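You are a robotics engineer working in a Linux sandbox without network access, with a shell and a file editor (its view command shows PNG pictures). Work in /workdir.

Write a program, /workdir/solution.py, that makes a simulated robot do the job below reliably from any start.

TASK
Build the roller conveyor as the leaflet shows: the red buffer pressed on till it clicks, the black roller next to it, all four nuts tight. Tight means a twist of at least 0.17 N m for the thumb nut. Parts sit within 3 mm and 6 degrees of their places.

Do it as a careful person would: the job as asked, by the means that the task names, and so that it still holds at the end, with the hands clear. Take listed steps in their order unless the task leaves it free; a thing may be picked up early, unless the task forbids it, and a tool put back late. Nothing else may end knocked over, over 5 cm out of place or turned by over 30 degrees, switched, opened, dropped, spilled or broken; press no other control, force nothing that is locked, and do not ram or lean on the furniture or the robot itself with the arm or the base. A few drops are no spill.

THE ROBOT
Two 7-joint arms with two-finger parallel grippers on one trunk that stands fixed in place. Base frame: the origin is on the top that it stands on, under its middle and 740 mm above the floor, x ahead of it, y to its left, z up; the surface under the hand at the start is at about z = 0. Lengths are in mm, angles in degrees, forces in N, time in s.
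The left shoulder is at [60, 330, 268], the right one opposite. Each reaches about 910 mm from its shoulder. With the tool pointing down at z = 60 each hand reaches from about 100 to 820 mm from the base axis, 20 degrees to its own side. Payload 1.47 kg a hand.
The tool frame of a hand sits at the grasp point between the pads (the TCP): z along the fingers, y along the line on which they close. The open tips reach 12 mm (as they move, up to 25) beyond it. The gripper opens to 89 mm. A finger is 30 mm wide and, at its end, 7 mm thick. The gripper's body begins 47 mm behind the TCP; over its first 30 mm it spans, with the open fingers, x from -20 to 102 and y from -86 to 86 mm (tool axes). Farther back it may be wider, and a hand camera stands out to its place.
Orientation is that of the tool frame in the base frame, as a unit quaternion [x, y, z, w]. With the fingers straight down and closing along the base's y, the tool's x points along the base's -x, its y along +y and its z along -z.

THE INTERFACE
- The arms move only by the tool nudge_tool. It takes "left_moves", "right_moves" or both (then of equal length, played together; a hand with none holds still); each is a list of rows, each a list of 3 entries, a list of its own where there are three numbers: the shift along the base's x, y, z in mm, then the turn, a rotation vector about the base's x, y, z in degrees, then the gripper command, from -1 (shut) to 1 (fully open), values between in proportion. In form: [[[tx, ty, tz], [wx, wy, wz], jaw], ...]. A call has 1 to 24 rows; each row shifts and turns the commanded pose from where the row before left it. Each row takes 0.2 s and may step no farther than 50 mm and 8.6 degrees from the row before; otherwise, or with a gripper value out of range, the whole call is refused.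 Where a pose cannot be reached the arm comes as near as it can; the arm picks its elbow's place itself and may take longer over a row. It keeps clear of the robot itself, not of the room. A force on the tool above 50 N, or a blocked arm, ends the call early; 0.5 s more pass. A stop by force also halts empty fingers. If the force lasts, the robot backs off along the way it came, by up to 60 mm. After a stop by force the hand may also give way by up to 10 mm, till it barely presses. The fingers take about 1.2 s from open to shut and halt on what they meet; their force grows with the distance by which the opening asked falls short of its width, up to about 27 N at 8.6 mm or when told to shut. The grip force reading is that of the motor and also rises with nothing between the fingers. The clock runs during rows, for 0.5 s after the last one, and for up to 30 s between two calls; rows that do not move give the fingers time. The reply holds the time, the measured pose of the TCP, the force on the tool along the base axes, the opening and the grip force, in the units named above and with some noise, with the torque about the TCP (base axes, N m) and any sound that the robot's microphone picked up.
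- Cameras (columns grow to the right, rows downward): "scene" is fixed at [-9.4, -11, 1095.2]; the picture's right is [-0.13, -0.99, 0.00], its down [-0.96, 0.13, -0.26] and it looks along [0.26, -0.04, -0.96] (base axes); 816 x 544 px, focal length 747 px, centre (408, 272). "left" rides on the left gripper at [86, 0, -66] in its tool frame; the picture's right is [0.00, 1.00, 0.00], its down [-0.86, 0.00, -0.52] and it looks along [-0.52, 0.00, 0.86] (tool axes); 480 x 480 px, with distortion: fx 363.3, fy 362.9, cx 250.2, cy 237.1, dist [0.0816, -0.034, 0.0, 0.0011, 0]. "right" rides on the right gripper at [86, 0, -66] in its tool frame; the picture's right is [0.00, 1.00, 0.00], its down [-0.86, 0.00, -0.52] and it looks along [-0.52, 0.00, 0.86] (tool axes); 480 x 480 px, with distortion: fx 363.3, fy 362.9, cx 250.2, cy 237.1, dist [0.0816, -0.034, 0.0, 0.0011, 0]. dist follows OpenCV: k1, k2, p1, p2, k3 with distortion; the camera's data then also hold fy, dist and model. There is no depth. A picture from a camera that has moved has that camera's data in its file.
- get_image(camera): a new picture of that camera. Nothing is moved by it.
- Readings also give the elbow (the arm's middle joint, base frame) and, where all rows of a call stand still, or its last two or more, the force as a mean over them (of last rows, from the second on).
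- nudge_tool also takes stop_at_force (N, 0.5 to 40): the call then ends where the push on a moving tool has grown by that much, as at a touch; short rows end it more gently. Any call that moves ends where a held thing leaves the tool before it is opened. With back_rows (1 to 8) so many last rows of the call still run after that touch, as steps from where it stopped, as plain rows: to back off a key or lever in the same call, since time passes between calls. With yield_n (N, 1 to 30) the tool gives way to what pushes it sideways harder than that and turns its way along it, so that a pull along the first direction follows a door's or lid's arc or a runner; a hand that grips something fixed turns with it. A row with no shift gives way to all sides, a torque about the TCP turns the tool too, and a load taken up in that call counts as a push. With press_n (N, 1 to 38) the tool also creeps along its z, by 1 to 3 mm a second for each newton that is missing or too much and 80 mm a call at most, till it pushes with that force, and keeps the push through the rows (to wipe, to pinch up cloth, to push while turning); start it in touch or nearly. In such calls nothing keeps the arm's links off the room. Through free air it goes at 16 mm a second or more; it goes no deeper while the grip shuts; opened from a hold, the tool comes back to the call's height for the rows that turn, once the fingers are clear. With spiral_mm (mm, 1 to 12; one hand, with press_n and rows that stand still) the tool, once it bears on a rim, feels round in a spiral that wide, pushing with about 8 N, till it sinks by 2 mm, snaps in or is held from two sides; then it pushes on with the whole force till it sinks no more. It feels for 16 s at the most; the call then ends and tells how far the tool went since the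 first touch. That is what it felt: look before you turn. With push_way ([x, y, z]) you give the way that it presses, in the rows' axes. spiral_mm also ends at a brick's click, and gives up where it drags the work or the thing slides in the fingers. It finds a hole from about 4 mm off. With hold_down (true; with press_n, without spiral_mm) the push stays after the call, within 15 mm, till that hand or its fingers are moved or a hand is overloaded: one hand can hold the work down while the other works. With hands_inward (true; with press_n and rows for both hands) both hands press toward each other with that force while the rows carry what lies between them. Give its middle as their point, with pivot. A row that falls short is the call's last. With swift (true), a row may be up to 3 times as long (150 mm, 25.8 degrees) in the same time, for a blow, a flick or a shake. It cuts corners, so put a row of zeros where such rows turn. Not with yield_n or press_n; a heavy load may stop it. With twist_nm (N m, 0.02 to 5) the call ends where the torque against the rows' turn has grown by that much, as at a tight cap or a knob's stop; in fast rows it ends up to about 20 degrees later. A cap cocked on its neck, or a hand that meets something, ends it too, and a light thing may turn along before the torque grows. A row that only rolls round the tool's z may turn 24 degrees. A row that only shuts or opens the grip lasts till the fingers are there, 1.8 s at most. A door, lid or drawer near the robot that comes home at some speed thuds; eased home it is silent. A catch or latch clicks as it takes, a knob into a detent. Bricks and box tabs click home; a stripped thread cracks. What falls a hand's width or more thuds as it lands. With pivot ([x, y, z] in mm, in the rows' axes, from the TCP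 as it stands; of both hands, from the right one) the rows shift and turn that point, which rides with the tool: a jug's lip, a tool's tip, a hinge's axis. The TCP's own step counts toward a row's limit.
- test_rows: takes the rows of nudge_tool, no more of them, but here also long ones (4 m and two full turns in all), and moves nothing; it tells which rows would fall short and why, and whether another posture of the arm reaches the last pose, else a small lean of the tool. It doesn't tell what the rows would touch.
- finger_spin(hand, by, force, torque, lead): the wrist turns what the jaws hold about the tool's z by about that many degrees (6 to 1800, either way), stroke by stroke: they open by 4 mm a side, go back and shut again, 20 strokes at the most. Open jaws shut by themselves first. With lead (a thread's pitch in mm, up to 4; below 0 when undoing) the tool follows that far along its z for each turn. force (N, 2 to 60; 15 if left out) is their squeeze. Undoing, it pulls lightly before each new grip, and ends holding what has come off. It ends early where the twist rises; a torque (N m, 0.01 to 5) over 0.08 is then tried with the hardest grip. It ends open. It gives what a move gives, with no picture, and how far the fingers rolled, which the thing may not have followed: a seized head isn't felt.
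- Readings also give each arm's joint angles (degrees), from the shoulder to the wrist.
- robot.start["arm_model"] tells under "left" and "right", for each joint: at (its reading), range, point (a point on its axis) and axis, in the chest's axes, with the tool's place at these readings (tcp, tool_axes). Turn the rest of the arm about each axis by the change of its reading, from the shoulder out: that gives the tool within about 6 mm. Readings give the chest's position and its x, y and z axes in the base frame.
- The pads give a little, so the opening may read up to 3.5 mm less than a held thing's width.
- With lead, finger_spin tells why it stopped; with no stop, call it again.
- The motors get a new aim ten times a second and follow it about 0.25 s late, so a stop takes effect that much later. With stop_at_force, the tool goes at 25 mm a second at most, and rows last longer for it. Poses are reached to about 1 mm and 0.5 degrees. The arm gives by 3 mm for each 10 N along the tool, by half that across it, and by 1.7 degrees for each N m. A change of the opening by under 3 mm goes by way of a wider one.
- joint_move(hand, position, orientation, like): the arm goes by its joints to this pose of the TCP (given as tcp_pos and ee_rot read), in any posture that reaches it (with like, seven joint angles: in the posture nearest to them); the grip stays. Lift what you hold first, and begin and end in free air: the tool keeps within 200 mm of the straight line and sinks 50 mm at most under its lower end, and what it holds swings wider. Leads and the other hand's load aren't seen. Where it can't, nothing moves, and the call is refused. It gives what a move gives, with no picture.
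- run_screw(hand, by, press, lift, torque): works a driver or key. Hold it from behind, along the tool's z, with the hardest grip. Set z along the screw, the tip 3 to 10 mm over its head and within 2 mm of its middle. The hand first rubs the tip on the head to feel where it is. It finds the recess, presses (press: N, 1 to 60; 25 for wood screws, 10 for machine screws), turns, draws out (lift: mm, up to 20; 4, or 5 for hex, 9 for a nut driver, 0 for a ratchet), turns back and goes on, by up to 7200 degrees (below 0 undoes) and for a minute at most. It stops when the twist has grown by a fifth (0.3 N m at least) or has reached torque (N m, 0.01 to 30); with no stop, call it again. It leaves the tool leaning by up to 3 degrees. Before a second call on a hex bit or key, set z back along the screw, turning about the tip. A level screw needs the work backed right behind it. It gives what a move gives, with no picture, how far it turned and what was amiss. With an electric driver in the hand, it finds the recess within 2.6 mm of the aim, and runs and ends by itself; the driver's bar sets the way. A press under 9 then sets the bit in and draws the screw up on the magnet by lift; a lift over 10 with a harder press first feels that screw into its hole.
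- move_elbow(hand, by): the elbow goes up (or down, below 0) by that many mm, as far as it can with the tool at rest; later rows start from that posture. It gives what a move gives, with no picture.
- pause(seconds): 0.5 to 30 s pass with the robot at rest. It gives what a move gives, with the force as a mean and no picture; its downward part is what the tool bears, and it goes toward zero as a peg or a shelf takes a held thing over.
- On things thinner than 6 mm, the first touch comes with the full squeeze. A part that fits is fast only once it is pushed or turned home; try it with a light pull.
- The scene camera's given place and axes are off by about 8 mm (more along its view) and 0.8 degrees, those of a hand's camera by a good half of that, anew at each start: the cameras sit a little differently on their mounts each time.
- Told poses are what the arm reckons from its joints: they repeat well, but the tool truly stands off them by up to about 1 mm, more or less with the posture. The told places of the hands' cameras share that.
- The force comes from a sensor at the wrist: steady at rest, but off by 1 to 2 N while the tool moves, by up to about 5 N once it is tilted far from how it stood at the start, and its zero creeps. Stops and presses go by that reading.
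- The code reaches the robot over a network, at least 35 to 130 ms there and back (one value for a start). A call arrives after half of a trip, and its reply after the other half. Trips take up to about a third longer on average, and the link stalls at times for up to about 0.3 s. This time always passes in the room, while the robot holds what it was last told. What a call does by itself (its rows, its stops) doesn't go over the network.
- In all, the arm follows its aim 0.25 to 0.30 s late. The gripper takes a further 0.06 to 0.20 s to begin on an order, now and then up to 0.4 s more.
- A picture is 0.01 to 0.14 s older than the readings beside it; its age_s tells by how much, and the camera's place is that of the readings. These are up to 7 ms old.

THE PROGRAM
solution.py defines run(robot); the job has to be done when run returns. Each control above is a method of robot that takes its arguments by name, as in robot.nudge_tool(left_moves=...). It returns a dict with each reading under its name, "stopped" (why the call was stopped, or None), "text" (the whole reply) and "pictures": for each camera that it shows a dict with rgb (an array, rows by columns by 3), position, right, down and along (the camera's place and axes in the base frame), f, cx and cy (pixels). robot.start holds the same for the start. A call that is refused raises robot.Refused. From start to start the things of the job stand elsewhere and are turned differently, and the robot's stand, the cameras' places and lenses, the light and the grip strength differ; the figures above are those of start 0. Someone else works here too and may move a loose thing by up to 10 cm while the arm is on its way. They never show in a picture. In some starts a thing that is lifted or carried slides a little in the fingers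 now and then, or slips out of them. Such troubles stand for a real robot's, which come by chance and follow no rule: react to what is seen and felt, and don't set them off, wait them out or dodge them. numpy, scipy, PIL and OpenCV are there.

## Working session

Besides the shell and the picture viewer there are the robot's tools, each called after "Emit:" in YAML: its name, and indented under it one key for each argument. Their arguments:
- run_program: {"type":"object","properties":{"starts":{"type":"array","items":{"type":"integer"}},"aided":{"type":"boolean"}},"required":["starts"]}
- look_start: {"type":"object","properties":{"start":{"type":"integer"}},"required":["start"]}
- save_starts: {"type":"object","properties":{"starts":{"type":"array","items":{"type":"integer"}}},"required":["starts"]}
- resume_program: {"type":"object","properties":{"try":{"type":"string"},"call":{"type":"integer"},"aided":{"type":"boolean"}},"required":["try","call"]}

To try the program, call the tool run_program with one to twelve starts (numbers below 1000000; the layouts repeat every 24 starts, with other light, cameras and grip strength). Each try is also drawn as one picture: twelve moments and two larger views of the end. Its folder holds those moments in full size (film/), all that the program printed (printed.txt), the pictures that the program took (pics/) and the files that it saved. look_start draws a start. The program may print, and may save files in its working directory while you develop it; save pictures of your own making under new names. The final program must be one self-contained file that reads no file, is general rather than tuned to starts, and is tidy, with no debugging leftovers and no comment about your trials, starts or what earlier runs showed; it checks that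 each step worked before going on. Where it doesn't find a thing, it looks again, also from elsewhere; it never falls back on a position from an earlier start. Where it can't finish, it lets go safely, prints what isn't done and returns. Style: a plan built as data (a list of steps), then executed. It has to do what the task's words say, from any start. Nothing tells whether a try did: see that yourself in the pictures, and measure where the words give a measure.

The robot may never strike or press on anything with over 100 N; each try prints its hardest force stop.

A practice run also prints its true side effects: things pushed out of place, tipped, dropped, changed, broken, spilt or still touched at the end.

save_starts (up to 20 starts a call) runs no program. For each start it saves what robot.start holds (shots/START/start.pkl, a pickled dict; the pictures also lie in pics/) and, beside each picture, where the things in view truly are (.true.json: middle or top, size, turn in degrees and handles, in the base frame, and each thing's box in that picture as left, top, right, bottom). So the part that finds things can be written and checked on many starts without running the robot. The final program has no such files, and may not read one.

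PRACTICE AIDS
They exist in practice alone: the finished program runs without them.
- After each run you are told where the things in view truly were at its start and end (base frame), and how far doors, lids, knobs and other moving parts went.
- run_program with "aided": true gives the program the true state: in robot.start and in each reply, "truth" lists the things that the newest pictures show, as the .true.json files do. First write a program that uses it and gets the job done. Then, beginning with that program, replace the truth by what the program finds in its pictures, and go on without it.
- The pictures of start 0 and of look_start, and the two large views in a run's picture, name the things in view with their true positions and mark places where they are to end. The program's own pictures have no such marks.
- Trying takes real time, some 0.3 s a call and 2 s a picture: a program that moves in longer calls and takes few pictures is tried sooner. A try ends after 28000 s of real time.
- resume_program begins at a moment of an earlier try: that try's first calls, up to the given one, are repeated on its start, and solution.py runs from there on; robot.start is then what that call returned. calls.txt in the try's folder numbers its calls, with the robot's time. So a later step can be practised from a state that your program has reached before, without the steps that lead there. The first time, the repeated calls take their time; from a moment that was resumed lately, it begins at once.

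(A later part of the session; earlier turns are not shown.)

```bash
cd /workdir && cat src/c_shapes.py
```

```text
# ---------------------------------------------------------------------------------------------
# Shapes. An outline is a function of where the eye is in the thing's own frame.
# ---------------------------------------------------------------------------------------------

class Surface(NamedTuple):
    points: np.ndarray
    normals: np.ndarray


def together(*surfaces):
    return Surface(*(np.vstack(column) for column in zip(*surfaces)))


def box_surface(low, high):
    grids = [np.linspace(a, b, math.ceil((b - a) / 4) + 1) for a, b in zip(low, high)]
    faces = []
    for axis, end in np.ndindex(3, 2):
        face = [grid[[-end]] if i == axis else grid for i, grid in enumerate(grids)]
        points = np.stack(np.meshgrid(*face), -1).reshape(-1, 3)
        faces.append(Surface(points, np.tile(np.eye(3)[axis] * (2 * end - 1), (len(points), 1))))
    return together(*faces)


def polygon(corners, height, contrast, spacing=2.0):
    """The sides of a level polygon whose corners run anticlockwise."""
    corners = [np.array([*corner, height], float) for corner in corners]
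    return [line(a, b, np.cross(unit(b - a), (0, 0, 1)), contrast, spacing)
            for a, b in zip(corners, corners[1:] + corners[:1])]


def rectangle(x0, x1, y0, y1, height, contrast, spacing=2.0):
    return polygon(((x0, y0), (x1, y0), (x1, y1), (x0, y1)), height, contrast, spacing)


def faces(side, eye):
    return side.outward[0] @ (eye - side.points[0]) > 0


def silhouette(sides, depth, eye):
    """The top sides of a block, with those that face the eye moved down to its foot."""
    return [moved(frame((0, 0, -depth)), side) if faces(side, eye) else side for side in sides]


class Turned:
    """A turned part, given by its rings (height, radius) along its axis, and the holes in its ends."""

    def __init__(self, rings, contrast, holes=(0, 0), axis=np.eye(4)):
        self.rings, self.contrast, self.holes, self.axis = np.array(rings, float), contrast, holes, axis
        self.profile = np.vstack([(rings[0][0], 0), rings, (rings[-1][0], 0)])
        self.slopes = unit(np.diff(self.profile, axis=0) * (1, -1))

    def normals(self, face, outward):
        return outward * self.slopes[face, 0] + (0, 0, self.slopes[face, 1])

    def outline(self, eye):
        eye = apply(inverse(self.axis), eye)
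        pieces = [self.rim(index, eye) for index in range(len(self.rings))]
        pieces += [side for face in range(1, len(self.rings)) for side in self.flanks(face, eye)]
        for hole, (height, _), sign in zip(self.holes, self.rings[[0, -1]], (-1, 1)):
            if hole and sign * (eye[2] - height) > 0.3 * np.linalg.norm(eye):
                pieces.append(arc((0, 0, height), hole, DARKER))
        edges = joined(pieces)
        rays = edges.points[:, None] + unit(eye - edges.points)[:, None] * np.geomspace(0.5, 60, 14)[:, None]
        radius = np.interp(rays[..., 2], *self.rings.T, left=0, right=0)
        hidden = (np.linalg.norm(rays[..., :2], axis=2) < radius - 0.15).any(1)
        return moved(self.axis, Edges(*(column[~hidden] for column in edges)))

    def rim(self, index, eye):
        """What shows of a ring: it is a silhouette where one face next to it is in view, a crease where both are."""
        circle = arc((0, 0, self.rings[index, 0]), self.rings[index, 1], self.contrast)
        normals = [self.normals(face, circle.outward) for face in (index, index + 1)]
        below, above = ((normal * (eye - circle.points)).sum(1) > 0 for normal in normals)
        convex = np.linalg.det(self.slopes[index:index + 2]) > 0
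        contrast = np.where((below & above)[:, None], DIFFERENT, circle.contrast)
        edges = Edges(circle.points, circle.along, unit(sum(normals)), contrast)
        return Edges(*(column[(below | above) & convex] for column in edges))

    def flanks(self, face, eye):
        (z0, r0), (z1, r1) = self.profile[face:face + 2]
        sideways, upward = self.slopes[face]
        reach = sideways * math.hypot(eye[0], eye[1])
        offset = sideways * r0 - upward * (eye[2] - z0)
        if z1 - z0 < 4 or abs(offset) >= 0.95 * reach:
            return []
        angles = math.atan2(eye[1], eye[0]) + np.array([-1, 1]) * math.acos(offset / reach)
        outwards = np.stack([np.cos(angles), np.sin(angles), 0 * angles], 1)
        return [line(r0 * out + (0, 0, z0), r1 * out + (0, 0, z1), out, self.contrast) for out in outwards]

    def surface(self):
        bands = []
        for face, (start, end) in enumerate(zip(self.profile, self.profile[1:])):
            for height, radius in np.linspace(start, end, math.ceil(math.dist(start, end) / 4) + 1):
                circle = arc((0, 0, height), max(radius, 0.1), DIFFERENT, spacing=4)
                bands.append(Surface(circle.points, self.normals(face, circle.outward)))
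        points, normals = together(*bands)
        return Surface(apply(self.axis, points), normals @ self.axis[:3, :3].T)


def hue_within(least, most, saturation):
    def coloured(hsv):
        return (wrapped(hsv[..., 0] - least - 180) + 180 < most - least) & (hsv[..., 1] > saturation)
    return coloured


def grey_within(least, most):
    def coloured(hsv):
        return (hsv[..., 1] * hsv[..., 2] < 0.12 + 0.25 * hsv[..., 2]) & (least < hsv[..., 2]) & (hsv[..., 2] < most)
    return coloured


# ---------------------------------------------------------------------------------------------
# The kit
# ---------------------------------------------------------------------------------------------

PLATE_TOP = 8.0
STUDS = ((-118.0, 46.0), (118.0, 46.0), (-118.0, -46.0), (118.0, -46.0))
STUD_TOP = 86.0
POST, POST_SHOULDER, POST_TOP = (122.0, 0.0), 50.0, 62.0
NOTCHES = (-90.0, -54.0, -18.0, 18.0, 54.0, 90.0)
BAR_HOLES = (118.0, -118.0)
BOARD_TOP, BOARD_HALF, PEG_PITCH = 9.0, 73.7, 52.0
PEGS = tuple((PEG_PITCH * i, PEG_PITCH * j) for i in (-1, 0, 1) for j in (-1, 0, 1))
CRADLE_FLOOR, CRADLE_AXLES, CRADLE_TOP, CRADLE_HALF, CRADLE_SIDES = 5.0, 18.0, 22.0, 124.0, (-46.0, 46.0)
CRADLE_SLOTS = (-105.0, -63.0, -21.0, 21.0, 63.0, 105.0)
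LEAFLET_HALF, LEAFLET_SLOPE = 210.0, 0.55
ALONG_X = frame(turn=(0, 90, 0))


def plate_outline(eye):
    arrow = ((-40, -4.8), (16, -4.8), (16, -13.8), (40, 0), (16, 13.8), (16, 4.8), (-40, 4.8))
    sides = rectangle(-139.8, 139.8, -61.8, 61.8, PLATE_TOP - 1.3, BLUER, 5)
    return joined(polygon(arrow, PLATE_TOP + 0.1, (0.6, 0.3, 0)) + silhouette(sides, 5.5, eye))


def notched(half_length, notches, half_notch):
    ends = [-half_length] + [notch + side for notch in notches for side in (-half_notch, half_notch)] + [half_length]
    return list(zip(ends[::2], ends[1::2]))


def bar_holes(height):
    return [arc((x, 0, height), 3.5, DARKER, spacing=0.8) for x in BAR_HOLES]


def rail_outline(eye):
    lands = notched(130.0, NOTCHES, 5.2)
    return joined(bar_holes(11) + [side for x0, x1 in lands for side in rectangle(x0, x1, -8, 8, 11, LIGHTER, 3)])


def guide_outline(eye):
    return joined(bar_holes(7) + silhouette(rectangle(-130, 130, -8, 8, 7, YELLOWER, 3), 14, eye))


def cradle_outline(eye):
    lands = [side for x0, x1 in notched(CRADLE_HALF, CRADLE_SLOTS, 6) for y in CRADLE_SIDES
             for side in rectangle(x0, x1, y - 6, y + 6, CRADLE_TOP, DIFFERENT, 4)]
    ends = [line((x, -36, CRADLE_FLOOR), (x, 36, CRADLE_FLOOR), (np.sign(x), 0, 0), BROWNER, 1.2)
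            for x in (-CRADLE_HALF, CRADLE_HALF)]
    return joined(lands + silhouette(ends, CRADLE_FLOOR, eye))


def board_outline(eye):
    sides = rectangle(-BOARD_HALF, BOARD_HALF, -BOARD_HALF, BOARD_HALF, BOARD_TOP, BROWNER, 3)
    return joined(silhouette(sides, BOARD_TOP, eye))


def leaflet_outline(eye):
    foot = line((-LEAFLET_HALF, 0, 1), (LEAFLET_HALF, 0, 1), (0, -1, 0), LIGHTER, 8)
    return joined([foot] + [line((x, 0, 0), (x, 50 * LEAFLET_SLOPE, 50), (np.sign(x), 0, 0), LIGHTER)
                            for x in (-LEAFLET_HALF, LEAFLET_HALF)])


def leaflet_surface():
    x, z = (grid.ravel() for grid in np.meshgrid(np.linspace(-LEAFLET_HALF, LEAFLET_HALF, 83), np.arange(0, 150, 3)))
    return Surface(np.stack([x, z * LEAFLET_SLOPE, z], 1), np.tile(unit((0, -1, LEAFLET_SLOPE)), (len(x), 1)))


def pin(x, y, bottom, top, radius):
    return Turned(((bottom, radius), (top, radius)), DIFFERENT, axis=frame((x, y, 0))).surface()


class Rest(NamedTuple):
    """A way for a thing to lie about, and the span of the turns from there on that make it look different."""
    pose: np.ndarray
    span: float


def upright(height, span=0.0):
    return Rest(frame((0, 0, height)), span)


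@dataclass(frozen=True, eq=False)
class Kind:
    """What a kind of thing looks like, and how it lies about."""
    name: str
    outline: Callable
    surface: Surface
    coloured: Callable
    rests: tuple

    @classmethod
    def turned(cls, name, shape, coloured, rests):
        return cls(name, shape.outline, shape.surface(), coloured, rests)


WOOD = hue_within(15, 36, 0.3)
ROLLER_SHAPE = Turned(((-53, 2.8), (-36.4, 2.8), (-36.4, 8), (-34.4, 9.9), (34.4, 9.9), (36.4, 8), (36.4, 2.8),
                       (53, 2.8)), DIFFERENT, axis=ALONG_X)

PLATE = Kind("base plate", plate_outline,
             together(box_surface((-140, -62, 0), (140, 62, PLATE_TOP)), pin(*POST, PLATE_TOP, POST_TOP, 7),
                      *(pin(*stud, PLATE_TOP, STUD_TOP, 3) for stud in STUDS)),
             hue_within(200, 240, 0.3), (upright(0, 360),))
BOARD = Kind("peg board", board_outline,
             box_surface((-BOARD_HALF, -BOARD_HALF, 0), (BOARD_HALF, BOARD_HALF, BOARD_TOP)), WOOD, (upright(0, 90),))
CRADLE = Kind("roller cradle", cradle_outline,
              together(box_surface((-CRADLE_HALF, -52, 0), (CRADLE_HALF, 52, CRADLE_FLOOR)),
                       *(box_surface((-CRADLE_HALF, y - 6, 0), (CRADLE_HALF, y + 6, CRADLE_TOP))
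                         for y in CRADLE_SIDES)), WOOD, (upright(0, 180),))
LEAFLET = Kind("leaflet", leaflet_outline, leaflet_surface(), grey_within(1.1, 9),
               (Rest(level(0, 0, 0, -110), 40),))
SLEEVE = Kind.turned("leg sleeve", Turned(((-14.5, 8.8), (15, 8.8)), DARKER, (3.5, 3.5)), grey_within(0, 1.0),
                     (upright(15),))
NUT = Kind.turned("thumb nut", Turned(((-8, 8.1), (-3.4, 8.1), (-3.4, 11.5), (7.8, 11.5)), YELLOWER, (4, 4)),
                  hue_within(35, 60, 0.55), (upright(8),))
BUFFER = Kind.turned("red buffer", Turned(((-16, 10.9), (12.5, 10.9), (15.7, 8)), REDDER, (4.4, 0)),
                     hue_within(-15, 14, 0.5), (upright(16),))
RAIL = Kind("side rail", rail_outline, box_surface((-130, -8, -11), (130, 8, 11)), grey_within(0.6, 9),
            (upright(11, 180),))
GUIDE = Kind("guide bar", guide_outline, box_surface((-130, -8, -7), (130, 8, 7)), hue_within(36, 60, 0.55),
             (upright(7, 180),))
ROLLER = Kind.turned("steel roller", ROLLER_SHAPE, grey_within(0.7, 9), (upright(9.5, 180),))
BRAKE = Kind.turned("black roller", ROLLER_SHAPE, grey_within(0, 0.7), (upright(9.5, 180),))

# How many of each loose thing there are, the large ones first.
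KIT = {BOARD: 1, CRADLE: 1, RAIL: 2, GUIDE: 2, ROLLER: 5, BRAKE: 1, BUFFER: 1, NUT: 4, SLEEVE: 4}
# The places in the two holders, each with the parts that it may hold and their poses there.
POCKETS = {BOARD: [{kind: frame((*peg, BOARD_TOP)) @ kind.rests[0].pose for kind in (SLEEVE, NUT, BUFFER)}
                   for peg in PEGS],
           CRADLE: [{kind: level(x, 0, CRADLE_AXLES, 90) for kind in (ROLLER, BRAKE)} for x in CRADLE_SLOTS]}
# Level floors that a stray part may lie on: half their length, half their width, and their height.
FLOORS = {PLATE: (140, 62, PLATE_TOP), BOARD: (BOARD_HALF, BOARD_HALF, BOARD_TOP),
          CRADLE: (CRADLE_HALF, 40, CRADLE_FLOOR)}
```

```bash
cd /workdir && cat src/d_finding.py
```

```text
# ---------------------------------------------------------------------------------------------
# Finding things
# ---------------------------------------------------------------------------------------------

ON_A_LEVEL = (8, 8, 0, 0, 0, 5)


class Sighting(NamedTuple):
    """A pose, with the shares of the outline that fits, of the surface that has its colour and that is in view."""
    pose: np.ndarray
    quality: float
    colour: float
    shown: float

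    @property
    def likeness(self):
        return self.quality * self.colour

    @property
    def score(self):
        return self.likeness * self.shown


def judged(view, kind, pose, quality=1.0):
    points, normals = apply(pose, kind.surface.points), kind.surface.normals @ pose[:3, :3].T
    facing = (normals * unit(view.eye - points)).sum(1)
    shown = view.shows(points) & (facing > 0.2)
    if not shown.any():
        return Sighting(pose, 0.0, 0.0, 0.0)
    coloured = kind.coloured(hsv(sample(view.rgb, view.project(points[shown]))))
    return Sighting(pose, quality, np.average(coloured, weights=facing[shown]), shown.sum() / (facing > 0.2).sum())


def refit(view, kind, guess, reaches=(6, 3, 2)):
    """Where a thing that lies near a guess is."""
    return judged(view, kind, *fit(view, guess, kind.outline, ON_A_LEVEL, reaches))


def likely_poses(view, kind, rest, most):
    """Where on the table a view has edges that run as the thing's do, with its colour between them."""
    edges = moved(rest.pose, kind.outline(apply(inverse(rest.pose), (0.0, 0.0, 5000.0))))
    height = np.median(edges.points[:, 2])
    body = apply(rest.pose, kind.surface.points[kind.surface.normals @ rest.pose[2, :3] > 0.4])
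    body = body[np.abs(body[:, 2] - height) < 25]
    size = np.linalg.norm(edges.points[:, :2], axis=1).max()
    top = TopView(view, height, np.clip(size / 25, 1.2, 3.5))
    directions = [cv2.GaussianBlur(image, (0, 0), 0.7) for image in top.edge_directions()]
    colour = kind.coloured(hsv(top.rgb)) * top.shown
    best, best_yaw = np.zeros_like(colour), np.zeros_like(colour)
    for yaw in np.linspace(0, rest.span, math.ceil(math.radians(rest.span) * size / top.step / 2) + 1):
        turn = level(0, 0, 0, yaw)
        points, along = apply(turn, edges.points), unit(apply(turn, edges.along)[:, :2])
        agreement = (top.gather(directions[0], points, along[:, 1] ** 2 - along[:, 0] ** 2)
                     + top.gather(directions[1], points, -2 * along[:, 0] * along[:, 1]))
        response = agreement * top.gather(colour, apply(turn, body))
        best_yaw[response > best] = yaw
        best = np.maximum(best, response)
    return [level(*(top.corner + top.step * np.array(cell)), 0, best_yaw[cell]) @ rest.pose
            for cell in top.peaks(best, 0.05, 9)[:most]]


@dataclass(eq=False)
class Thing:
    kind: Kind
    pose: np.ndarray
    holder: "Thing" = None

    @property
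    def points(self):
        return apply(self.pose, self.kind.surface.points)


class Bench:
    """What is known of the table: the fixed things, among them the parts already built in, and the loose ones."""

    def __init__(self):
        self.fixed, self.loose = [], []

    def all_of(self, kind):
        return [thing for thing in self.fixed + self.loose if thing.kind is kind]

    def lying_about(self, kind):
        return [thing for thing in self.loose if thing.kind is kind]

    def contents(self, holder):
        return [thing for thing in self.loose if thing.holder is holder]

    def missing(self, kind):
        return KIT.get(kind, 1) - len(self.all_of(kind))

    def obstacles(self, *without):
        return np.vstack([np.zeros((0, 3))] + [t.points for t in self.fixed + self.loose if t not in without])

    def floor_under(self, pose):
        for kind, (half_length, half_width, height) in FLOORS.items():
            for thing in self.all_of(kind):
                x, y, _ = apply(inverse(thing.pose), pose[:3, 3])
                if abs(x) < half_length and abs(y) < half_width:
                    return height
        return 0.0

    def has_room(self, thing):
        """Whether a thing can be there, and is neither a part of another nor a drawing on the leaflet."""
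        if any(apply(inverse(leaflet.pose), thing.pose[:3, 3])[1] > 0 for leaflet in self.all_of(LEAFLET)):
            return False
        floors = [other for kind in FLOORS for other in self.all_of(kind)]
        others = self.obstacles() if thing.kind in FLOORS else self.obstacles(*floors)
        return len(others) == 0 or np.mean(KDTree(others[:, :2]).query(thing.points[:, :2])[0] < 3) < 0.3

    def sightings(self, view, kind):
        for rest in kind.rests:
            for guess in likely_poses(view, kind, rest, 8):
                ray = view.eye - guess[:3, 3]
                guess = shifted(guess, ray / ray[2] * self.floor_under(guess))
                if self.has_room(Thing(kind, guess)):
                    yield refit(view, kind, guess)

    def seek(self, views, kind, least=0.25):
        """Notes the best sightings of a kind of thing, as many as are missing."""
        found = [s for view in views for s in self.sightings(view, kind)] if self.missing(kind) > 0 else []
        for sighting in sorted(found, key=lambda s: -s.score):
            thing = Thing(kind, sighting.pose)
            if self.missing(kind) > 0 and sighting.score > least and self.has_room(thing):
                (self.loose if kind in KIT else self.fixed).append(thing)
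        if kind in POCKETS:
            for holder in self.all_of(kind):
                self.look_into(views, holder)

    def look_into(self, views, holder):
        """Notes which parts lie in a holder's pockets, by their colours."""
        for pocket in POCKETS[holder.kind]:
            seen = [(judged(view, kind, holder.pose @ pose), kind) for view in views for kind, pose in pocket.items()]
            sighting, kind = max(seen, key=lambda pair: pair[0].score)
            taken = any(distance(thing.pose, sighting.pose) < 10 for thing in self.contents(holder))
            if sighting.score > 0.45 and self.missing(kind) > 0 and not taken:
                self.loose.append(Thing(kind, sighting.pose, holder))
```

```bash
cd /workdir && cat src/e_arm.py
```

```text
# ---------------------------------------------------------------------------------------------
# An arm
# ---------------------------------------------------------------------------------------------

TRAVEL_HEIGHT = 150.0
LEAST_RADIUS = 178.0  # nearer than this to its own foot, an arm can't reach down to the table
HEADING_SPAN = 135.0  # how far the wrist turns either way from its middle heading


class Trouble(Exception):
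    """A step did not go as it should."""


class Arm:
    """One arm with its gripper and camera. It keeps track of the pose that it was last told."""

    def __init__(self, robot, side):
        self.robot, self.side = robot, side
        self.outward = 1 if side == "left" else -1
        self.foot = level(60, 330 * self.outward, 0)
        self.middle_heading = 150.0 * self.outward
        self.parking = tool_pose((250, 560 * self.outward, 280), self.middle_heading)
        self.mount, self.plate, self.sounds = CAMERA_ON_TOOL, None, []
        self.read(robot.start)
        self.aim, self.gap = self.pose, FULL_OPENING

    def read(self, reply):
        self.pose = frame(reply[f"{self.side}_tcp_pos"])
        self.pose[:3, :3] = Rotation.from_quat(reply[f"{self.side}_ee_rot"]).as_matrix()
        self.opening = reply[f"{self.side}_opening"]
        self.force = np.array(reply[f"{self.side}_contact_force"])
        self.stopped = "out of reach" if "out of reach" in reply["text"] else reply.get("stopped")
        self.sounds += re.findall(r"snap|click|pop|crack", str(reply.get("heard", "")))

    def heading(self, pose):
        """A tool pose's yaw, counted so that the wrist can turn straight from one to another."""
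        return self.middle_heading + wrapped(yaw_of(pose) - self.middle_heading)

    def row(self, shift=(0, 0, 0), turn=(0, 0, 0)):
        return [[float(v) for v in shift], [float(v) for v in turn], 2 * self.gap / FULL_OPENING - 1]

    def rows_between(self, start, end, step, turn_step):
        yaws = self.heading(start), self.heading(end)
        tilts = [frame(turn=(0, 0, -yaw)) @ shifted(pose, -pose[:3, 3]) for yaw, pose in zip(yaws, (start, end))]
        shift, turn, tilt = end[:3, 3] - start[:3, 3], yaws[1] - yaws[0], turn_between(*tilts)
        count = math.ceil(max(np.linalg.norm(shift) / step, (abs(turn) + np.linalg.norm(tilt)) / turn_step, 1))
        poses = [level(*(start[:3, 3] + part * shift), yaws[0] + part * turn) @ frame(turn=part * tilt) @ tilts[0]
                 for part in np.linspace(0, 1, count + 1)]
        return [self.row(shift / count, turn_between(a, b)) for a, b in zip(poses, poses[1:])]

    def rows(self, poses, step, turn_step=8.4):
        return [row for a, b in zip([self.aim, *poses], poses) for row in self.rows_between(a, b, step, turn_step)]

    def play(self, rows, **options):
        """Plays rows and tells whether they ran to their end."""
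        for first in range(0, len(rows), 24):
            self.read(self.robot.nudge_tool(**{f"{self.side}_moves": rows[first:first + 24]}, **options))
            if self.stopped:
                self.aim = self.pose
                return False
        return True

    def attempt(self, *poses, step=45.0, rest=0, **options):
        """Moves through poses, rests for so many rows, and tells whether nothing stopped it."""
        rows = self.rows(poses, step) + [self.row()] * rest
        self.aim = poses[-1]
        if not self.play(rows, **options):
            return False
        drift = self.pose[:3, 3] - self.aim[:3, 3]
        self.aim = nudged(self.aim, 0.3 * drift, 0.3 * turn_between(self.aim, self.pose))
        return True

    def move(self, *poses, **options):
        if not self.attempt(*poses, **options):
            raise Trouble(f"the {self.side} arm was stopped ({self.stopped})")

    def way_to(self, goal):
        """The poses that lead up, over everything on the table, and down to a goal."""
        up, over = (at_height(pose, max(pose[2, 3], TRAVEL_HEIGHT)) for pose in (self.aim, goal))
        return [pose for pose, end in ((up, self.aim), (over, goal)) if pose[2, 3] > end[2, 3] + 1] + [goal]

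    def travel(self, goal, step=45.0):
        self.move(*self.way_to(goal), step=step, rest=3)

    def may_reach(self, pose):
        return (distance(pose, self.foot) >= LEAST_RADIUS
                and abs(self.heading(pose) - self.middle_heading) <= HEADING_SPAN)

    def reaches(self, goal, *onward):
        rows = self.rows(self.way_to(goal) + list(onward), 1000, 60)
        return "fall short" not in self.robot.test_rows(**{f"{self.side}_moves": rows})["text"]

    def grip(self, gap):
        self.gap = gap
        self.play([self.row()])

    def settle(self, goal, shift=0.35, turn=0.15):
        """Comes closer to a pose than one move does. The joints stick, so each try takes a run-up."""
        for _ in range(5):
            self.move(nudged(goal, (0, 0, 4), (0, 0, 1.5)), goal, rest=2)
            if distance(goal, self.pose) < shift and abs(turn_between(self.pose, goal)[2]) < turn:
                return

    def look(self):
        picture = self.robot.get_image(camera=self.side)["pictures"][self.side]
        return View(picture, self.pose[:3, 3], self.opening, self.mount)

    def look_from(self, pose):
        self.travel(pose)
        return self.look()

    def park(self):
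        if distance(self.aim, self.parking) > 20:
            self.travel(self.parking)


def calibrated(views, plate):
    """The camera's place on the tool and the plate's pose that explain several views of the plate."""
    def applied(values):
        for view in views:
            view.remount(CAMERA_ON_TOOL @ frame(values[:3], values[3:6]))
        return plate @ level(*values[6:8], 0, values[8])

    def misses(values):
        pose = applied(values)
        return np.concatenate([found.misses(view, pose) for view, found in zip(views, matches)])

    values = np.zeros(9)
    for reach in (20, 12, 8, 4, 3, 2):
        pose = applied(values)
        matches = [match_edges(view, pose, PLATE.outline, reach) for view in views]
        if None in matches:
            raise Trouble("the base plate is out of sight")
        values = solve(misses, values, (5, 5, 5, 0.6, 0.6, 0.6, 20, 20, 10), max(reach / 4, 0.4))
    if np.mean(np.abs(misses(values)) < 1.5) < 0.8:
        raise Trouble("the views of the base plate don't agree")
    return CAMERA_ON_TOOL @ frame(values[:3], values[3:6]), applied(values)
```

```bash
cd /workdir && cat src/f_handling.py
```

```text
# ---------------------------------------------------------------------------------------------
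# Ways to take hold of things
# ---------------------------------------------------------------------------------------------

class Grasp(NamedTuple):
    """The tool's pose in a thing's frame, the width held, the opening to come with, and how unwelcome it is."""
    tool: np.ndarray
    width: float
    gap: float
    cost: float = 0.0


ANY_WAY, EITHER_WAY = tuple(range(0, 360, 15)), (0, 180)


def round_grasps(height, width):
    return [Grasp(tool_pose((0, 0, height), yaw), width, width + 10) for yaw in ANY_WAY]


def bar_grasps(heights, offsets):
    """Grasps from the middle towards the camera's side, so that the camera sees most of the bar."""
    return [Grasp(level(0, 0, 0, yaw) @ tool_pose((-offset, 0, height), 0), 16, 23,
                  abs(offset - offsets[0]) / 15 + (height - heights[0]) / 3)
            for yaw in EITHER_WAY for height in heights for offset in offsets]


def peg_grasps():
    """Grasps across two neighbouring pegs of the board."""
    return [Grasp(level(0, 0, 0, turn) @ tool_pose((x, PEG_PITCH / 2, BOARD_TOP + 24), yaw), PEG_PITCH + 5, 70,
                  abs(x) / 50)
            for turn in (0, 90, 180, 270) for x in (-PEG_PITCH, 0, PEG_PITCH) for yaw in EITHER_WAY]


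ROLLER_GRASPS = [Grasp(tool_pose((0, 0, 17), yaw), 19, 27) for yaw in EITHER_WAY]
GRASPS = {
    SLEEVE: round_grasps(21, 18),
    BUFFER: round_grasps(17, 22),
    NUT: round_grasps(19.5, 24),
    RAIL: bar_grasps((18, 22), (40, 25, 55)),
    GUIDE: bar_grasps((23.5,), (40, 20, 60, 80, 100)),
    ROLLER: ROLLER_GRASPS,
    BRAKE: ROLLER_GRASPS,
    BOARD: peg_grasps(),
}


class Fitting(NamedTuple):
    """How a part goes in: how far it slides after it first meets its place, and the turns that make no difference."""
    depth: float
    turns: tuple
    release: float


FITTINGS = {
    SLEEVE: Fitting(78, ANY_WAY, 28),
    RAIL: Fitting(48, EITHER_WAY, 24),
    ROLLER: Fitting(9, EITHER_WAY, 23.5),
    BRAKE: Fitting(9, EITHER_WAY, 23.5),
    BUFFER: Fitting(12, ANY_WAY, 32),
    GUIDE: Fitting(26, EITHER_WAY, 23),
    NUT: Fitting(6, ANY_WAY, 32),
}
# Where a part is offered in turn if it doesn't go in: shifts along the tool's x and y, and a turn.
OFFERS = ((0, 0, 0), (0, 0, 0), (0.9, 0, 0), (-0.9, 0, 0), (0, 0.8, 0), (0, -0.8, 0), (0, 0, 0.4), (0, 0, -0.4),
          (1.8, 0, 0), (-1.8, 0, 0), (1, 1, 0), (-1, -1, 0), (1, -1, 0), (-1, 1, 0))


@dataclass
class Load:
    """A part in the fingers, with its pose in the tool's frame."""
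    kind: Kind
    held: np.ndarray
    width: float


def squared(held, grasp):
    """A thing's pose in the tool's frame, once the pads have centred it and turned it parallel to themselves."""
    result = inverse(grasp.tool)
    result[[0, 2], 3] = held[[0, 2], 3]
    return result


def in_hand(view, load):
    """Where a held part is now. A picture tells depth poorly, so it has moved down or tilted only if that shows."""
    guess = view.tool @ load.held
    steady, slid = (judged(view, load.kind, *fit(view, guess, load.kind.outline, spread, reaches, view.tool))
                    for spread, reaches in (((2, 0.3, 0, 0, 0.3, 0.1), (7, 3, 2)),
                                            ((5, 0.3, 5, 0, 8, 0.1), (18, 12, 7, 3, 2))))
    change = inverse(view.tool) @ slid.pose - load.held
    has_slid = abs(change[2, 3]) > 2 or abs(change[0, 3]) > 3 or np.abs(change[:3, :3]).max() > 0.03
    return slid if has_slid and slid.likeness > steady.likeness + 0.05 else steady


# ---------------------------------------------------------------------------------------------
# The work
# ---------------------------------------------------------------------------------------------

# Points (x, y, height) to look down from: over the whole table, and closer for what wasn't found from there.
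WIDE_STATIONS = ((275, 240, 420), (330, 30, 420), (275, -240, 420))
CLOSE_STATIONS = tuple((310, y, 300) for y in (450, 280, 100, -100, -280, -450))
# Poses for calibrating a camera: ahead of and beside the plate's middle, and the heading.
CALIBRATION = ((40, 85, 20), (40, -75, 20), (0, -25, 90), (0, 115, 90), (-10, 0, 180), (0, -95, 265))
LOOK_HEIGHT = 50.0
TIGHT = 0.25  # N m
THREAD_PITCH, THREAD_TURNS = 1.0, 6.0


class Builder:
    """The skills that the plan's steps call on."""

    def __init__(self, robot):
        self.robot = robot
        self.left, self.right = Arm(robot, "left"), Arm(robot, "right")
        self.arm, self.load = self.left, None
        self.bench = Bench()
        self.slid = {BOARD: np.zeros(3), CRADLE: np.zeros(3)}

    def other_arm(self):
        return self.right if self.arm is self.left else self.left

    def use(self, arm):
        self.arm = arm
        self.other_arm().park()
        return arm

    def nearer_arm(self, thing):
        return self.left if thing.pose[1, 3] > 20 else self.right

    # Looking

    def look_down(self, x, y, height):
        arm = self.arm if y * self.arm.outward > -250 else self.use(self.other_arm())
        arm.gap = FULL_OPENING
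        return arm.look_from(overhead(x, y, height, 180))

    def look_round(self, stations):
        return [self.look_down(*station) for station in stations[::self.arm.outward]]

    def find_plate(self):
        self.use(self.left)
        for stations in (WIDE_STATIONS[1:2], WIDE_STATIONS, CLOSE_STATIONS):
            self.bench.seek(self.look_round(stations), PLATE)
            if not self.bench.missing(PLATE):
                return
        raise Trouble("the base plate isn't to be seen")

    def calibrate(self, side):
        arm = self.use(getattr(self, side))
        plate = self.bench.all_of(PLATE)[0]
        x, y, _ = plate.pose[:3, 3]
        views = [arm.look_from(tool_pose((x + ahead, y + beside * arm.outward, 160), yaw * arm.outward))
                 for ahead, beside, yaw in CALIBRATION]
        arm.mount, arm.plate = calibrated(views, plate.pose)
        plate.pose = arm.plate

    def survey(self):
        """Finds all loose things anew."""
        bench = self.bench
        bench.loose = []
        views = self.look_round(WIDE_STATIONS)
        for kind in (LEAFLET, BOARD, CRADLE, RAIL, GUIDE):
            bench.seek(views, kind, 0.15)
        if any(bench.missing(kind) for kind in KIT):
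            views = self.look_round(CLOSE_STATIONS)
            for kind in KIT:
                bench.seek(views, kind)

    # Taking hold

    def best_grasp(self, arm, things, carry=(0, 0, 0)):
        """The thing and the grasp with the most room, of those that the arm reaches and can then carry so far."""
        options = []
        for thing in things:
            obstacles = self.bench.obstacles(thing)
            for grasp in GRASPS[thing.kind]:
                tool = thing.pose @ grasp.tool
                if arm.may_reach(tool) and arm.may_reach(shifted(tool, carry)):
                    room = min(clearance(tool, opening, obstacles) for opening in (grasp.gap, grasp.width))
                    strain = abs(arm.heading(tool) - 110 * arm.outward) / 100
                    if room > 0.5:
                        options.append((grasp.cost + strain + 2 * max(3.5 - room, 0), thing, grasp))
        for _, thing, grasp in sorted(options, key=lambda option: option[0])[:12]:
            tool = thing.pose @ grasp.tool
            if arm.reaches(tool, shifted(tool, carry)):
                return thing, grasp
        return None

    def take_hold(self, thing, grasp):
        arm = self.arm
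        arm.gap = grasp.gap
        view = arm.look_from(raised(thing.pose @ grasp.tool, LOOK_HEIGHT))
        sighting = refit(view, thing.kind, thing.pose, (12, 6, 3, 2))
        if sighting.likeness < 0.2 or distance(sighting.pose, thing.pose) > 8:
            raise Trouble(f"the {thing.kind.name} isn't where it was")
        thing.pose = sighting.pose
        goal = thing.pose @ grasp.tool
        arm.move(raised(goal, 30), goal, step=5, rest=1, stop_at_force=5)
        arm.grip(0)
        if abs(arm.opening - grasp.width) > 3:
            raise Trouble(f"the fingers missed the {thing.kind.name}")

    def let_go(self, gap):
        self.arm.grip(gap)
        self.load = None
        self.arm.move(raised(self.arm.aim, LOOK_HEIGHT), step=20, rest=2)

    def fetch(self, kind):
        """Picks up a part of a kind, after drawing its holder out if that stands too near the arm's foot."""
        things = self.bench.lying_about(kind)
        if not things:
            raise Trouble(f"no {kind.name} is to be seen")
        arm = self.use(self.nearer_arm(things[0]))
        choice = self.best_grasp(arm, things)
        if choice is None and things[0].holder:
            self.slide(things[0].holder, self.way_out(arm, things[0].holder))
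            choice = self.best_grasp(arm, self.bench.lying_about(kind))
        if choice is None:
            raise Trouble(f"the fingers can't get at the {kind.name}")
        thing, grasp = choice
        self.take_hold(thing, grasp)
        self.load = Load(kind, squared(inverse(arm.pose) @ thing.pose, grasp), grasp.width)
        self.bench.loose.remove(thing)
        arm.move(raised(arm.aim, 20), step=5, stop_at_force=10)

    # Holders

    def way_out(self, arm, holder):
        """The shortest free shift of a holder that brings all that it holds within an arm's reach."""
        contents = self.bench.contents(holder)
        others = KDTree(self.bench.obstacles(holder, *contents)[:, :2])
        points = holder.points[::3, :2]
        least_room = min(6.0, others.query(points)[0].min() - 0.5)
        for length in range(20, 150, 10):
            for angle in sorted(range(-90, 91, 10), key=abs):
                shift = apply(level(0, 0, 0, angle), (length, 0, 0))
                if (all(distance(shifted(t.pose, shift), arm.foot) > LEAST_RADIUS + 12 for t in contents)
                        and all(others.query(points + part * shift[:2])[0].min() > least_room
                                for part in (1, 0.75, 0.5, 0.25))):
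                    return shift
        raise Trouble(f"there is no room to draw the {holder.kind.name} out")

    def slide(self, holder, shift):
        """Slides the board by its pegs, or the cradle by the roller that is nearest its middle."""
        arm = self.use(self.nearer_arm(holder))
        handles = [holder] if holder.kind in GRASPS else sorted(self.bench.contents(holder),
                                                                key=lambda t: distance(t.pose, holder.pose))
        choice = next(filter(None, (self.best_grasp(arm, [handle], shift) for handle in handles)), None)
        if choice is None:
            raise Trouble(f"the {holder.kind.name} offers no hold")
        self.take_hold(*choice)
        start = arm.pose
        arm.attempt(shifted(arm.aim, shift), step=5, rest=2, stop_at_force=25)
        gone = (arm.pose - start)[:3, 3] * (1, 1, 0)
        self.slid[holder.kind] += gone
        self.let_go(choice[1].gap)

        before, expected = holder.pose, shifted(holder.pose, gone)
        view = self.look_down(max(expected[0, 3], 290), expected[1, 3], 350)
        sighting = refit(view, holder.kind, expected, (12, 6, 3, 2))
        if sighting.likeness < 0.2 or np.linalg.norm(shift - gone) > 8:
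            raise Trouble(f"the {holder.kind.name} didn't slide as it should")
        for thing in [holder] + self.bench.contents(holder):
            thing.pose = sighting.pose @ inverse(before) @ thing.pose

    def put_back(self, kind):
        if np.linalg.norm(self.slid[kind]) > 15:
            if self.bench.missing(kind):
                raise Trouble(f"the {kind.name} isn't to be seen")
            self.slide(self.bench.all_of(kind)[0], -self.slid[kind])

    # Putting in

    def check_load(self):
        arm, load = self.arm, self.load
        if abs(arm.opening - load.width) > 4:
            raise Trouble(f"the {load.kind.name} has slipped from the fingers")
        view = arm.look()
        sighting = in_hand(view, load)
        if sighting.likeness < 0.15:
            raise Trouble(f"the {load.kind.name} sits askew in the fingers")
        load.held = inverse(view.tool) @ sighting.pose

    def best_turn(self, place):
        """A place, turned so that the hand has the most room there and little to turn."""
        arm, load, fitting = self.arm, self.load, FITTINGS[self.load.kind]
        obstacles = self.bench.obstacles()

        def cost(turned):
            tool = turned @ inverse(load.held)
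            turn = abs(arm.heading(tool) - arm.heading(arm.aim))
            return 100 * (not arm.may_reach(tool)) + turn / 90 - min(clearance(tool, fitting.release, obstacles), 3)

        return min((place @ level(0, 0, 0, turn) for turn in fitting.turns), key=cost)

    def lower(self, goal, depth):
        """Lowers the held part from just above where it meets its place, and tells whether it went home."""
        arm = self.arm

        def down_to(height, step, force):
            return arm.attempt(at_height(arm.aim, goal[2, 3] + height), step=step, stop_at_force=force)

        if down_to(max(depth - 6, -1), 1.5, 3) and depth > 15:
            down_to(4, 5, 6)
        for _ in range(3):
            height = arm.pose[2, 3] - goal[2, 3]
            if height > depth - 2.5 or (height < 1.5 and (arm.stopped or height < -3)):
                break
            down_to(min(height, 0) - 2, 2, 5)
        return arm.pose[2, 3] - goal[2, 3] < 2

    def install(self, kind, place_on_plate):
        self.fetch(kind)
        arm, load, fitting = self.arm, self.load, FITTINGS[kind]
        place = self.best_turn(arm.plate @ place_on_plate)
        arm.travel(raised(place @ inverse(load.held), fitting.depth + 14), step=30)
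        for along, across, turn in OFFERS:
            self.check_load()
            goal = place @ inverse(load.held)
            goal = nudged(goal, apply(level(0, 0, 0, yaw_of(goal)), (along, across, 0)), (0, 0, turn))
            arm.settle(raised(goal, fitting.depth + 3), turn=0.15 if fitting.turns is EITHER_WAY else 2)
            if self.lower(goal, fitting.depth):
                break
            arm.move(at_height(arm.aim, goal[2, 3] + fitting.depth + 8), step=5, rest=2)
        else:
            raise Trouble(f"the {kind.name} doesn't go into its place")
        self.let_go(fitting.release)
        sighting = refit(arm.look(), kind, place)
        if sighting.colour < 0.2:
            raise Trouble(f"the {kind.name} isn't in its place")
        self.bench.fixed.append(Thing(kind, place))

    def press_home(self):
        """Presses on the buffer with shut fingers, unless it has clicked already."""
        arm = self.arm
        for force in (20, 35):
            if arm.sounds[-1:] not in (["snap"], ["click"]):
                top = self.bench.all_of(BUFFER)[0].pose[:3, 3] + (0, 0, 16 + TIP_REACH)
                above = tool_pose(top + (0, 0, 15), yaw_of(arm.aim))
                arm.move(at_height(arm.aim, max(arm.aim[2, 3], above[2, 3])))
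                arm.grip(0)
                arm.move(above)
                arm.attempt(raised(above, -17), step=2, stop_at_force=4)
                arm.play([arm.row()] * 10, press_n=force)
                arm.aim = arm.pose
                arm.move(above, step=10)
        if arm.sounds[-1:] not in (["snap"], ["click"]):
            raise Trouble("the buffer hasn't clicked")

    def tighten(self, stud):
        """Runs a nut down in long strokes with a light grip, then tightens it with the hardest one."""
        arm = self.use(self.left)
        nut = min(self.bench.all_of(NUT), key=lambda t: distance(t.pose, arm.plate @ level(*stud, 0)))
        start = tool_pose(apply(arm.plate, (*stud, 104)), arm.middle_heading + HEADING_SPAN)
        arm.gap = 32
        arm.move(at_height(start, arm.aim[2, 3]) if distance(start, arm.aim) < 5 else arm.way_to(start)[-2])
        arm.move(start, step=5, rest=1, stop_at_force=5)
        for _ in range(14):
            arm.gap = 18
            arm.grip(18)
            if abs(arm.opening - 23.5) > 2.5:
                raise Trouble("the fingers missed the nut")
            rolls = [arm.row((0, 0, -THREAD_PITCH * 24 / 360), (0, 0, -24))] * 11
            seated = not arm.play(rolls, twist_nm=0.1)
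            arm.aim, arm.gap = arm.pose, 32
            back = (arm.middle_heading if seated else arm.heading(start)) - arm.heading(arm.pose)
            count = math.ceil(abs(back) / 24) or 1
            shift = [arm.row(start[:3, 3] - arm.pose[:3, 3])]
            arm.play([arm.row()] + [arm.row(turn=(0, 0, back / count))] * count + shift)
            if seated:
                break
        reply = self.robot.finger_spin(hand=arm.side, by=360, lead=THREAD_PITCH, torque=TIGHT)
        arm.read(reply)
        arm.aim = arm.pose
        tight = "torque asked for" in str(arm.stopped)
        self.let_go(32)
        if not tight:
            raise Trouble("the nut isn't tight")
        nut.pose = raised(nut.pose, -THREAD_PITCH * THREAD_TURNS)

    # Getting over trouble

    def set_down(self):
        """Stands the held part on the nearest free spot of the table."""
        arm, load = self.arm, self.load
        obstacles = self.bench.obstacles()
        others = KDTree(obstacles[:, :2])
        yaw = yaw_of(arm.aim @ load.held)
        spots = [level(x, y, 0, yaw) @ load.kind.rests[0].pose
                 for x in range(200, 480, 20) for y in range(-480, 481, 20)]
        for spot in sorted(spots, key=lambda pose: distance(pose, arm.aim)):
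            goal = spot @ inverse(load.held)
            if (arm.may_reach(goal) and others.query(apply(spot, load.kind.surface.points)[:, :2])[0].min() > 20
                    and clearance(goal, load.width + 12, obstacles) > 1 and arm.reaches(goal)):
                arm.travel(raised(goal, 25), step=30)
                arm.attempt(raised(goal, -3), step=3, stop_at_force=4)
                return

    def clear_hand(self):
        """Lets go of whatever the hand holds, without dropping it, and lifts the hand clear."""
        arm = self.arm
        if self.load and arm.opening > 4:
            self.set_down()
        self.let_go(min(max(arm.opening + 6, 24), FULL_OPENING))

    def retire(self):
        for arm in (self.left, self.right):
            arm.park()
```

```bash
cd /workdir && cat src/g_plan.py; cat dev/build.sh dev/o.sh; cat dev/tail_rec.py 2>/dev/null || ls dev; cat dev/sh.py
```

```text
# ---------------------------------------------------------------------------------------------
# The plan
# ---------------------------------------------------------------------------------------------

class Step(NamedTuple):
    name: str
    skill: Callable
    arguments: tuple = ()


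def installing(kind, places):
    return [Step(f"{kind.name} {number} of {len(places)}", Builder.install, (kind, place))
            for number, place in enumerate(places, 1)]


def fastening(number, stud):
    return [Step(f"thumb nut {number} on its stud", Builder.install, (NUT, level(*stud, 88))),
            Step(f"thumb nut {number} tight", Builder.tighten, (stud,))]


SIDES = (46.0, -46.0)
PREPARATION = [
    Step("find the base plate", Builder.find_plate),
    Step("calibrate the left camera", Builder.calibrate, ("left",)),
    Step("calibrate the right camera", Builder.calibrate, ("right",)),
    Step("find the parts", Builder.survey),
]
ASSEMBLY = [
    *installing(SLEEVE, [level(*stud, 23) for stud in STUDS]),
    *installing(RAIL, [level(0, y, 49) for y in SIDES]),
    *installing(ROLLER, [level(x, 0, 54, 90) for x in NOTCHES[:-1]]),
    Step("roller cradle back in its place", Builder.put_back, (CRADLE,)),
    *installing(BRAKE, [level(NOTCHES[-1], 0, 54, 90)]),
    *installing(BUFFER, [level(*POST, 66)]),
    Step("red buffer pressed till it clicks", Builder.press_home),
    *installing(GUIDE, [level(0, y, 67) for y in SIDES]),
    *(step for number, stud in enumerate(STUDS, 1) for step in fastening(number, stud)),
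    Step("peg board back in its place", Builder.put_back, (BOARD,)),
]
PLAN = PREPARATION + ASSEMBLY
ATTEMPTS = 4


def carry_out(builder, step):
    """Does a step, with a clear hand and a new look round after each trouble. Tells whether it is done."""
    for attempt in range(ATTEMPTS):
        try:
            if attempt:
                builder.clear_hand()
                if builder.right.plate is not None:
                    builder.survey()
            step.skill(builder, *step.arguments)
            return True
        except (Trouble, builder.robot.Refused) as trouble:
            print(f"{step.name}: {trouble}")
    return False


def run(robot):
    builder = Builder(robot)
    undone = list(PLAN)
    while undone and carry_out(builder, undone[0]):
        undone.pop(0)
    try:
        if undone:
            builder.clear_hand()
        builder.retire()
    except (Trouble, robot.Refused) as trouble:
        print(f"clearing the hands: {trouble}")
    print("Not done: " + "; ".join(step.name for step in undone) if undone else "The conveyor is built.")
#!/bin/bash
cd /workdir; cat src/*.py > dev/main.py; cp dev/main.py solution.py
for t in "$@"; do cat dev/$t.py >> solution.py; done
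python3 -c "import ast;ast.parse(open('solution.py').read())"
#!/bin/bash
# o.sh run firststep laststep : the log of these steps, without survey lines
awk -v a=$2 -v b=$3 '/^== /{s=$2} s>=a&&s<=b' /workdir/runs/$1/out.txt | grep -v -E "${4:-seek|pockets}" | sed -E 's/ +/ /g; s/array//g; s/stopped in row//; s/; the commanded pose.*//' | cut -c1-190
ba.py
ba2.py
build.sh
cal_004_start0_left.npy
cal_004_start0_right.npy
cal_004_start3_left.npy
config.txt
core0.py
core1.py
dv.py
e1.py
e2.py
e3.py
e4.py
e5.py
e6.py
e7.py
ex.py
explib.py
grid.py
lay.py
ld.py
m1.py
m2.py
main.py
mont.py
mounts.pkl
o.sh
reach.py
rec.py
sh.py
t1.py
t2.py
t3.py
t4.py
t5.py
t6.py
tr.py
# usage: sh.py run v1 v2 ... [-s scale] [-c cols]  (draws recorded fits)
from dv import *
import sys
a=sys.argv[1:];opt={'-s':0.7,'-c':3}
for k in opt:
    if k in a:i=a.index(k);opt[k]=float(a[i+1]);del a[i:i+2]
K={k.name:k for k in (*KIT,PLATE,LEAFLET)};ims=[];lab=[];run=None
for x in a:
    if 'start' in x:run=x;D=stream(f'/workdir/runs/{run}/views.pkl');L=stream(f'/workdir/runs/{run}/looks.pkl');continue
    d=D[int(x)];v=View(d['pic'],d['tcp'],d['opening'],d['mount'])
    ims.append(overlay(v,[(l['pose'],K[l['kind']].outline) for l in L if l['view']==int(x)],opt['-s'],None,100));lab.append(run.split('start')[1]+':'+x)
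grid(ims,int(opt['-c']),'a',1,lab)
```

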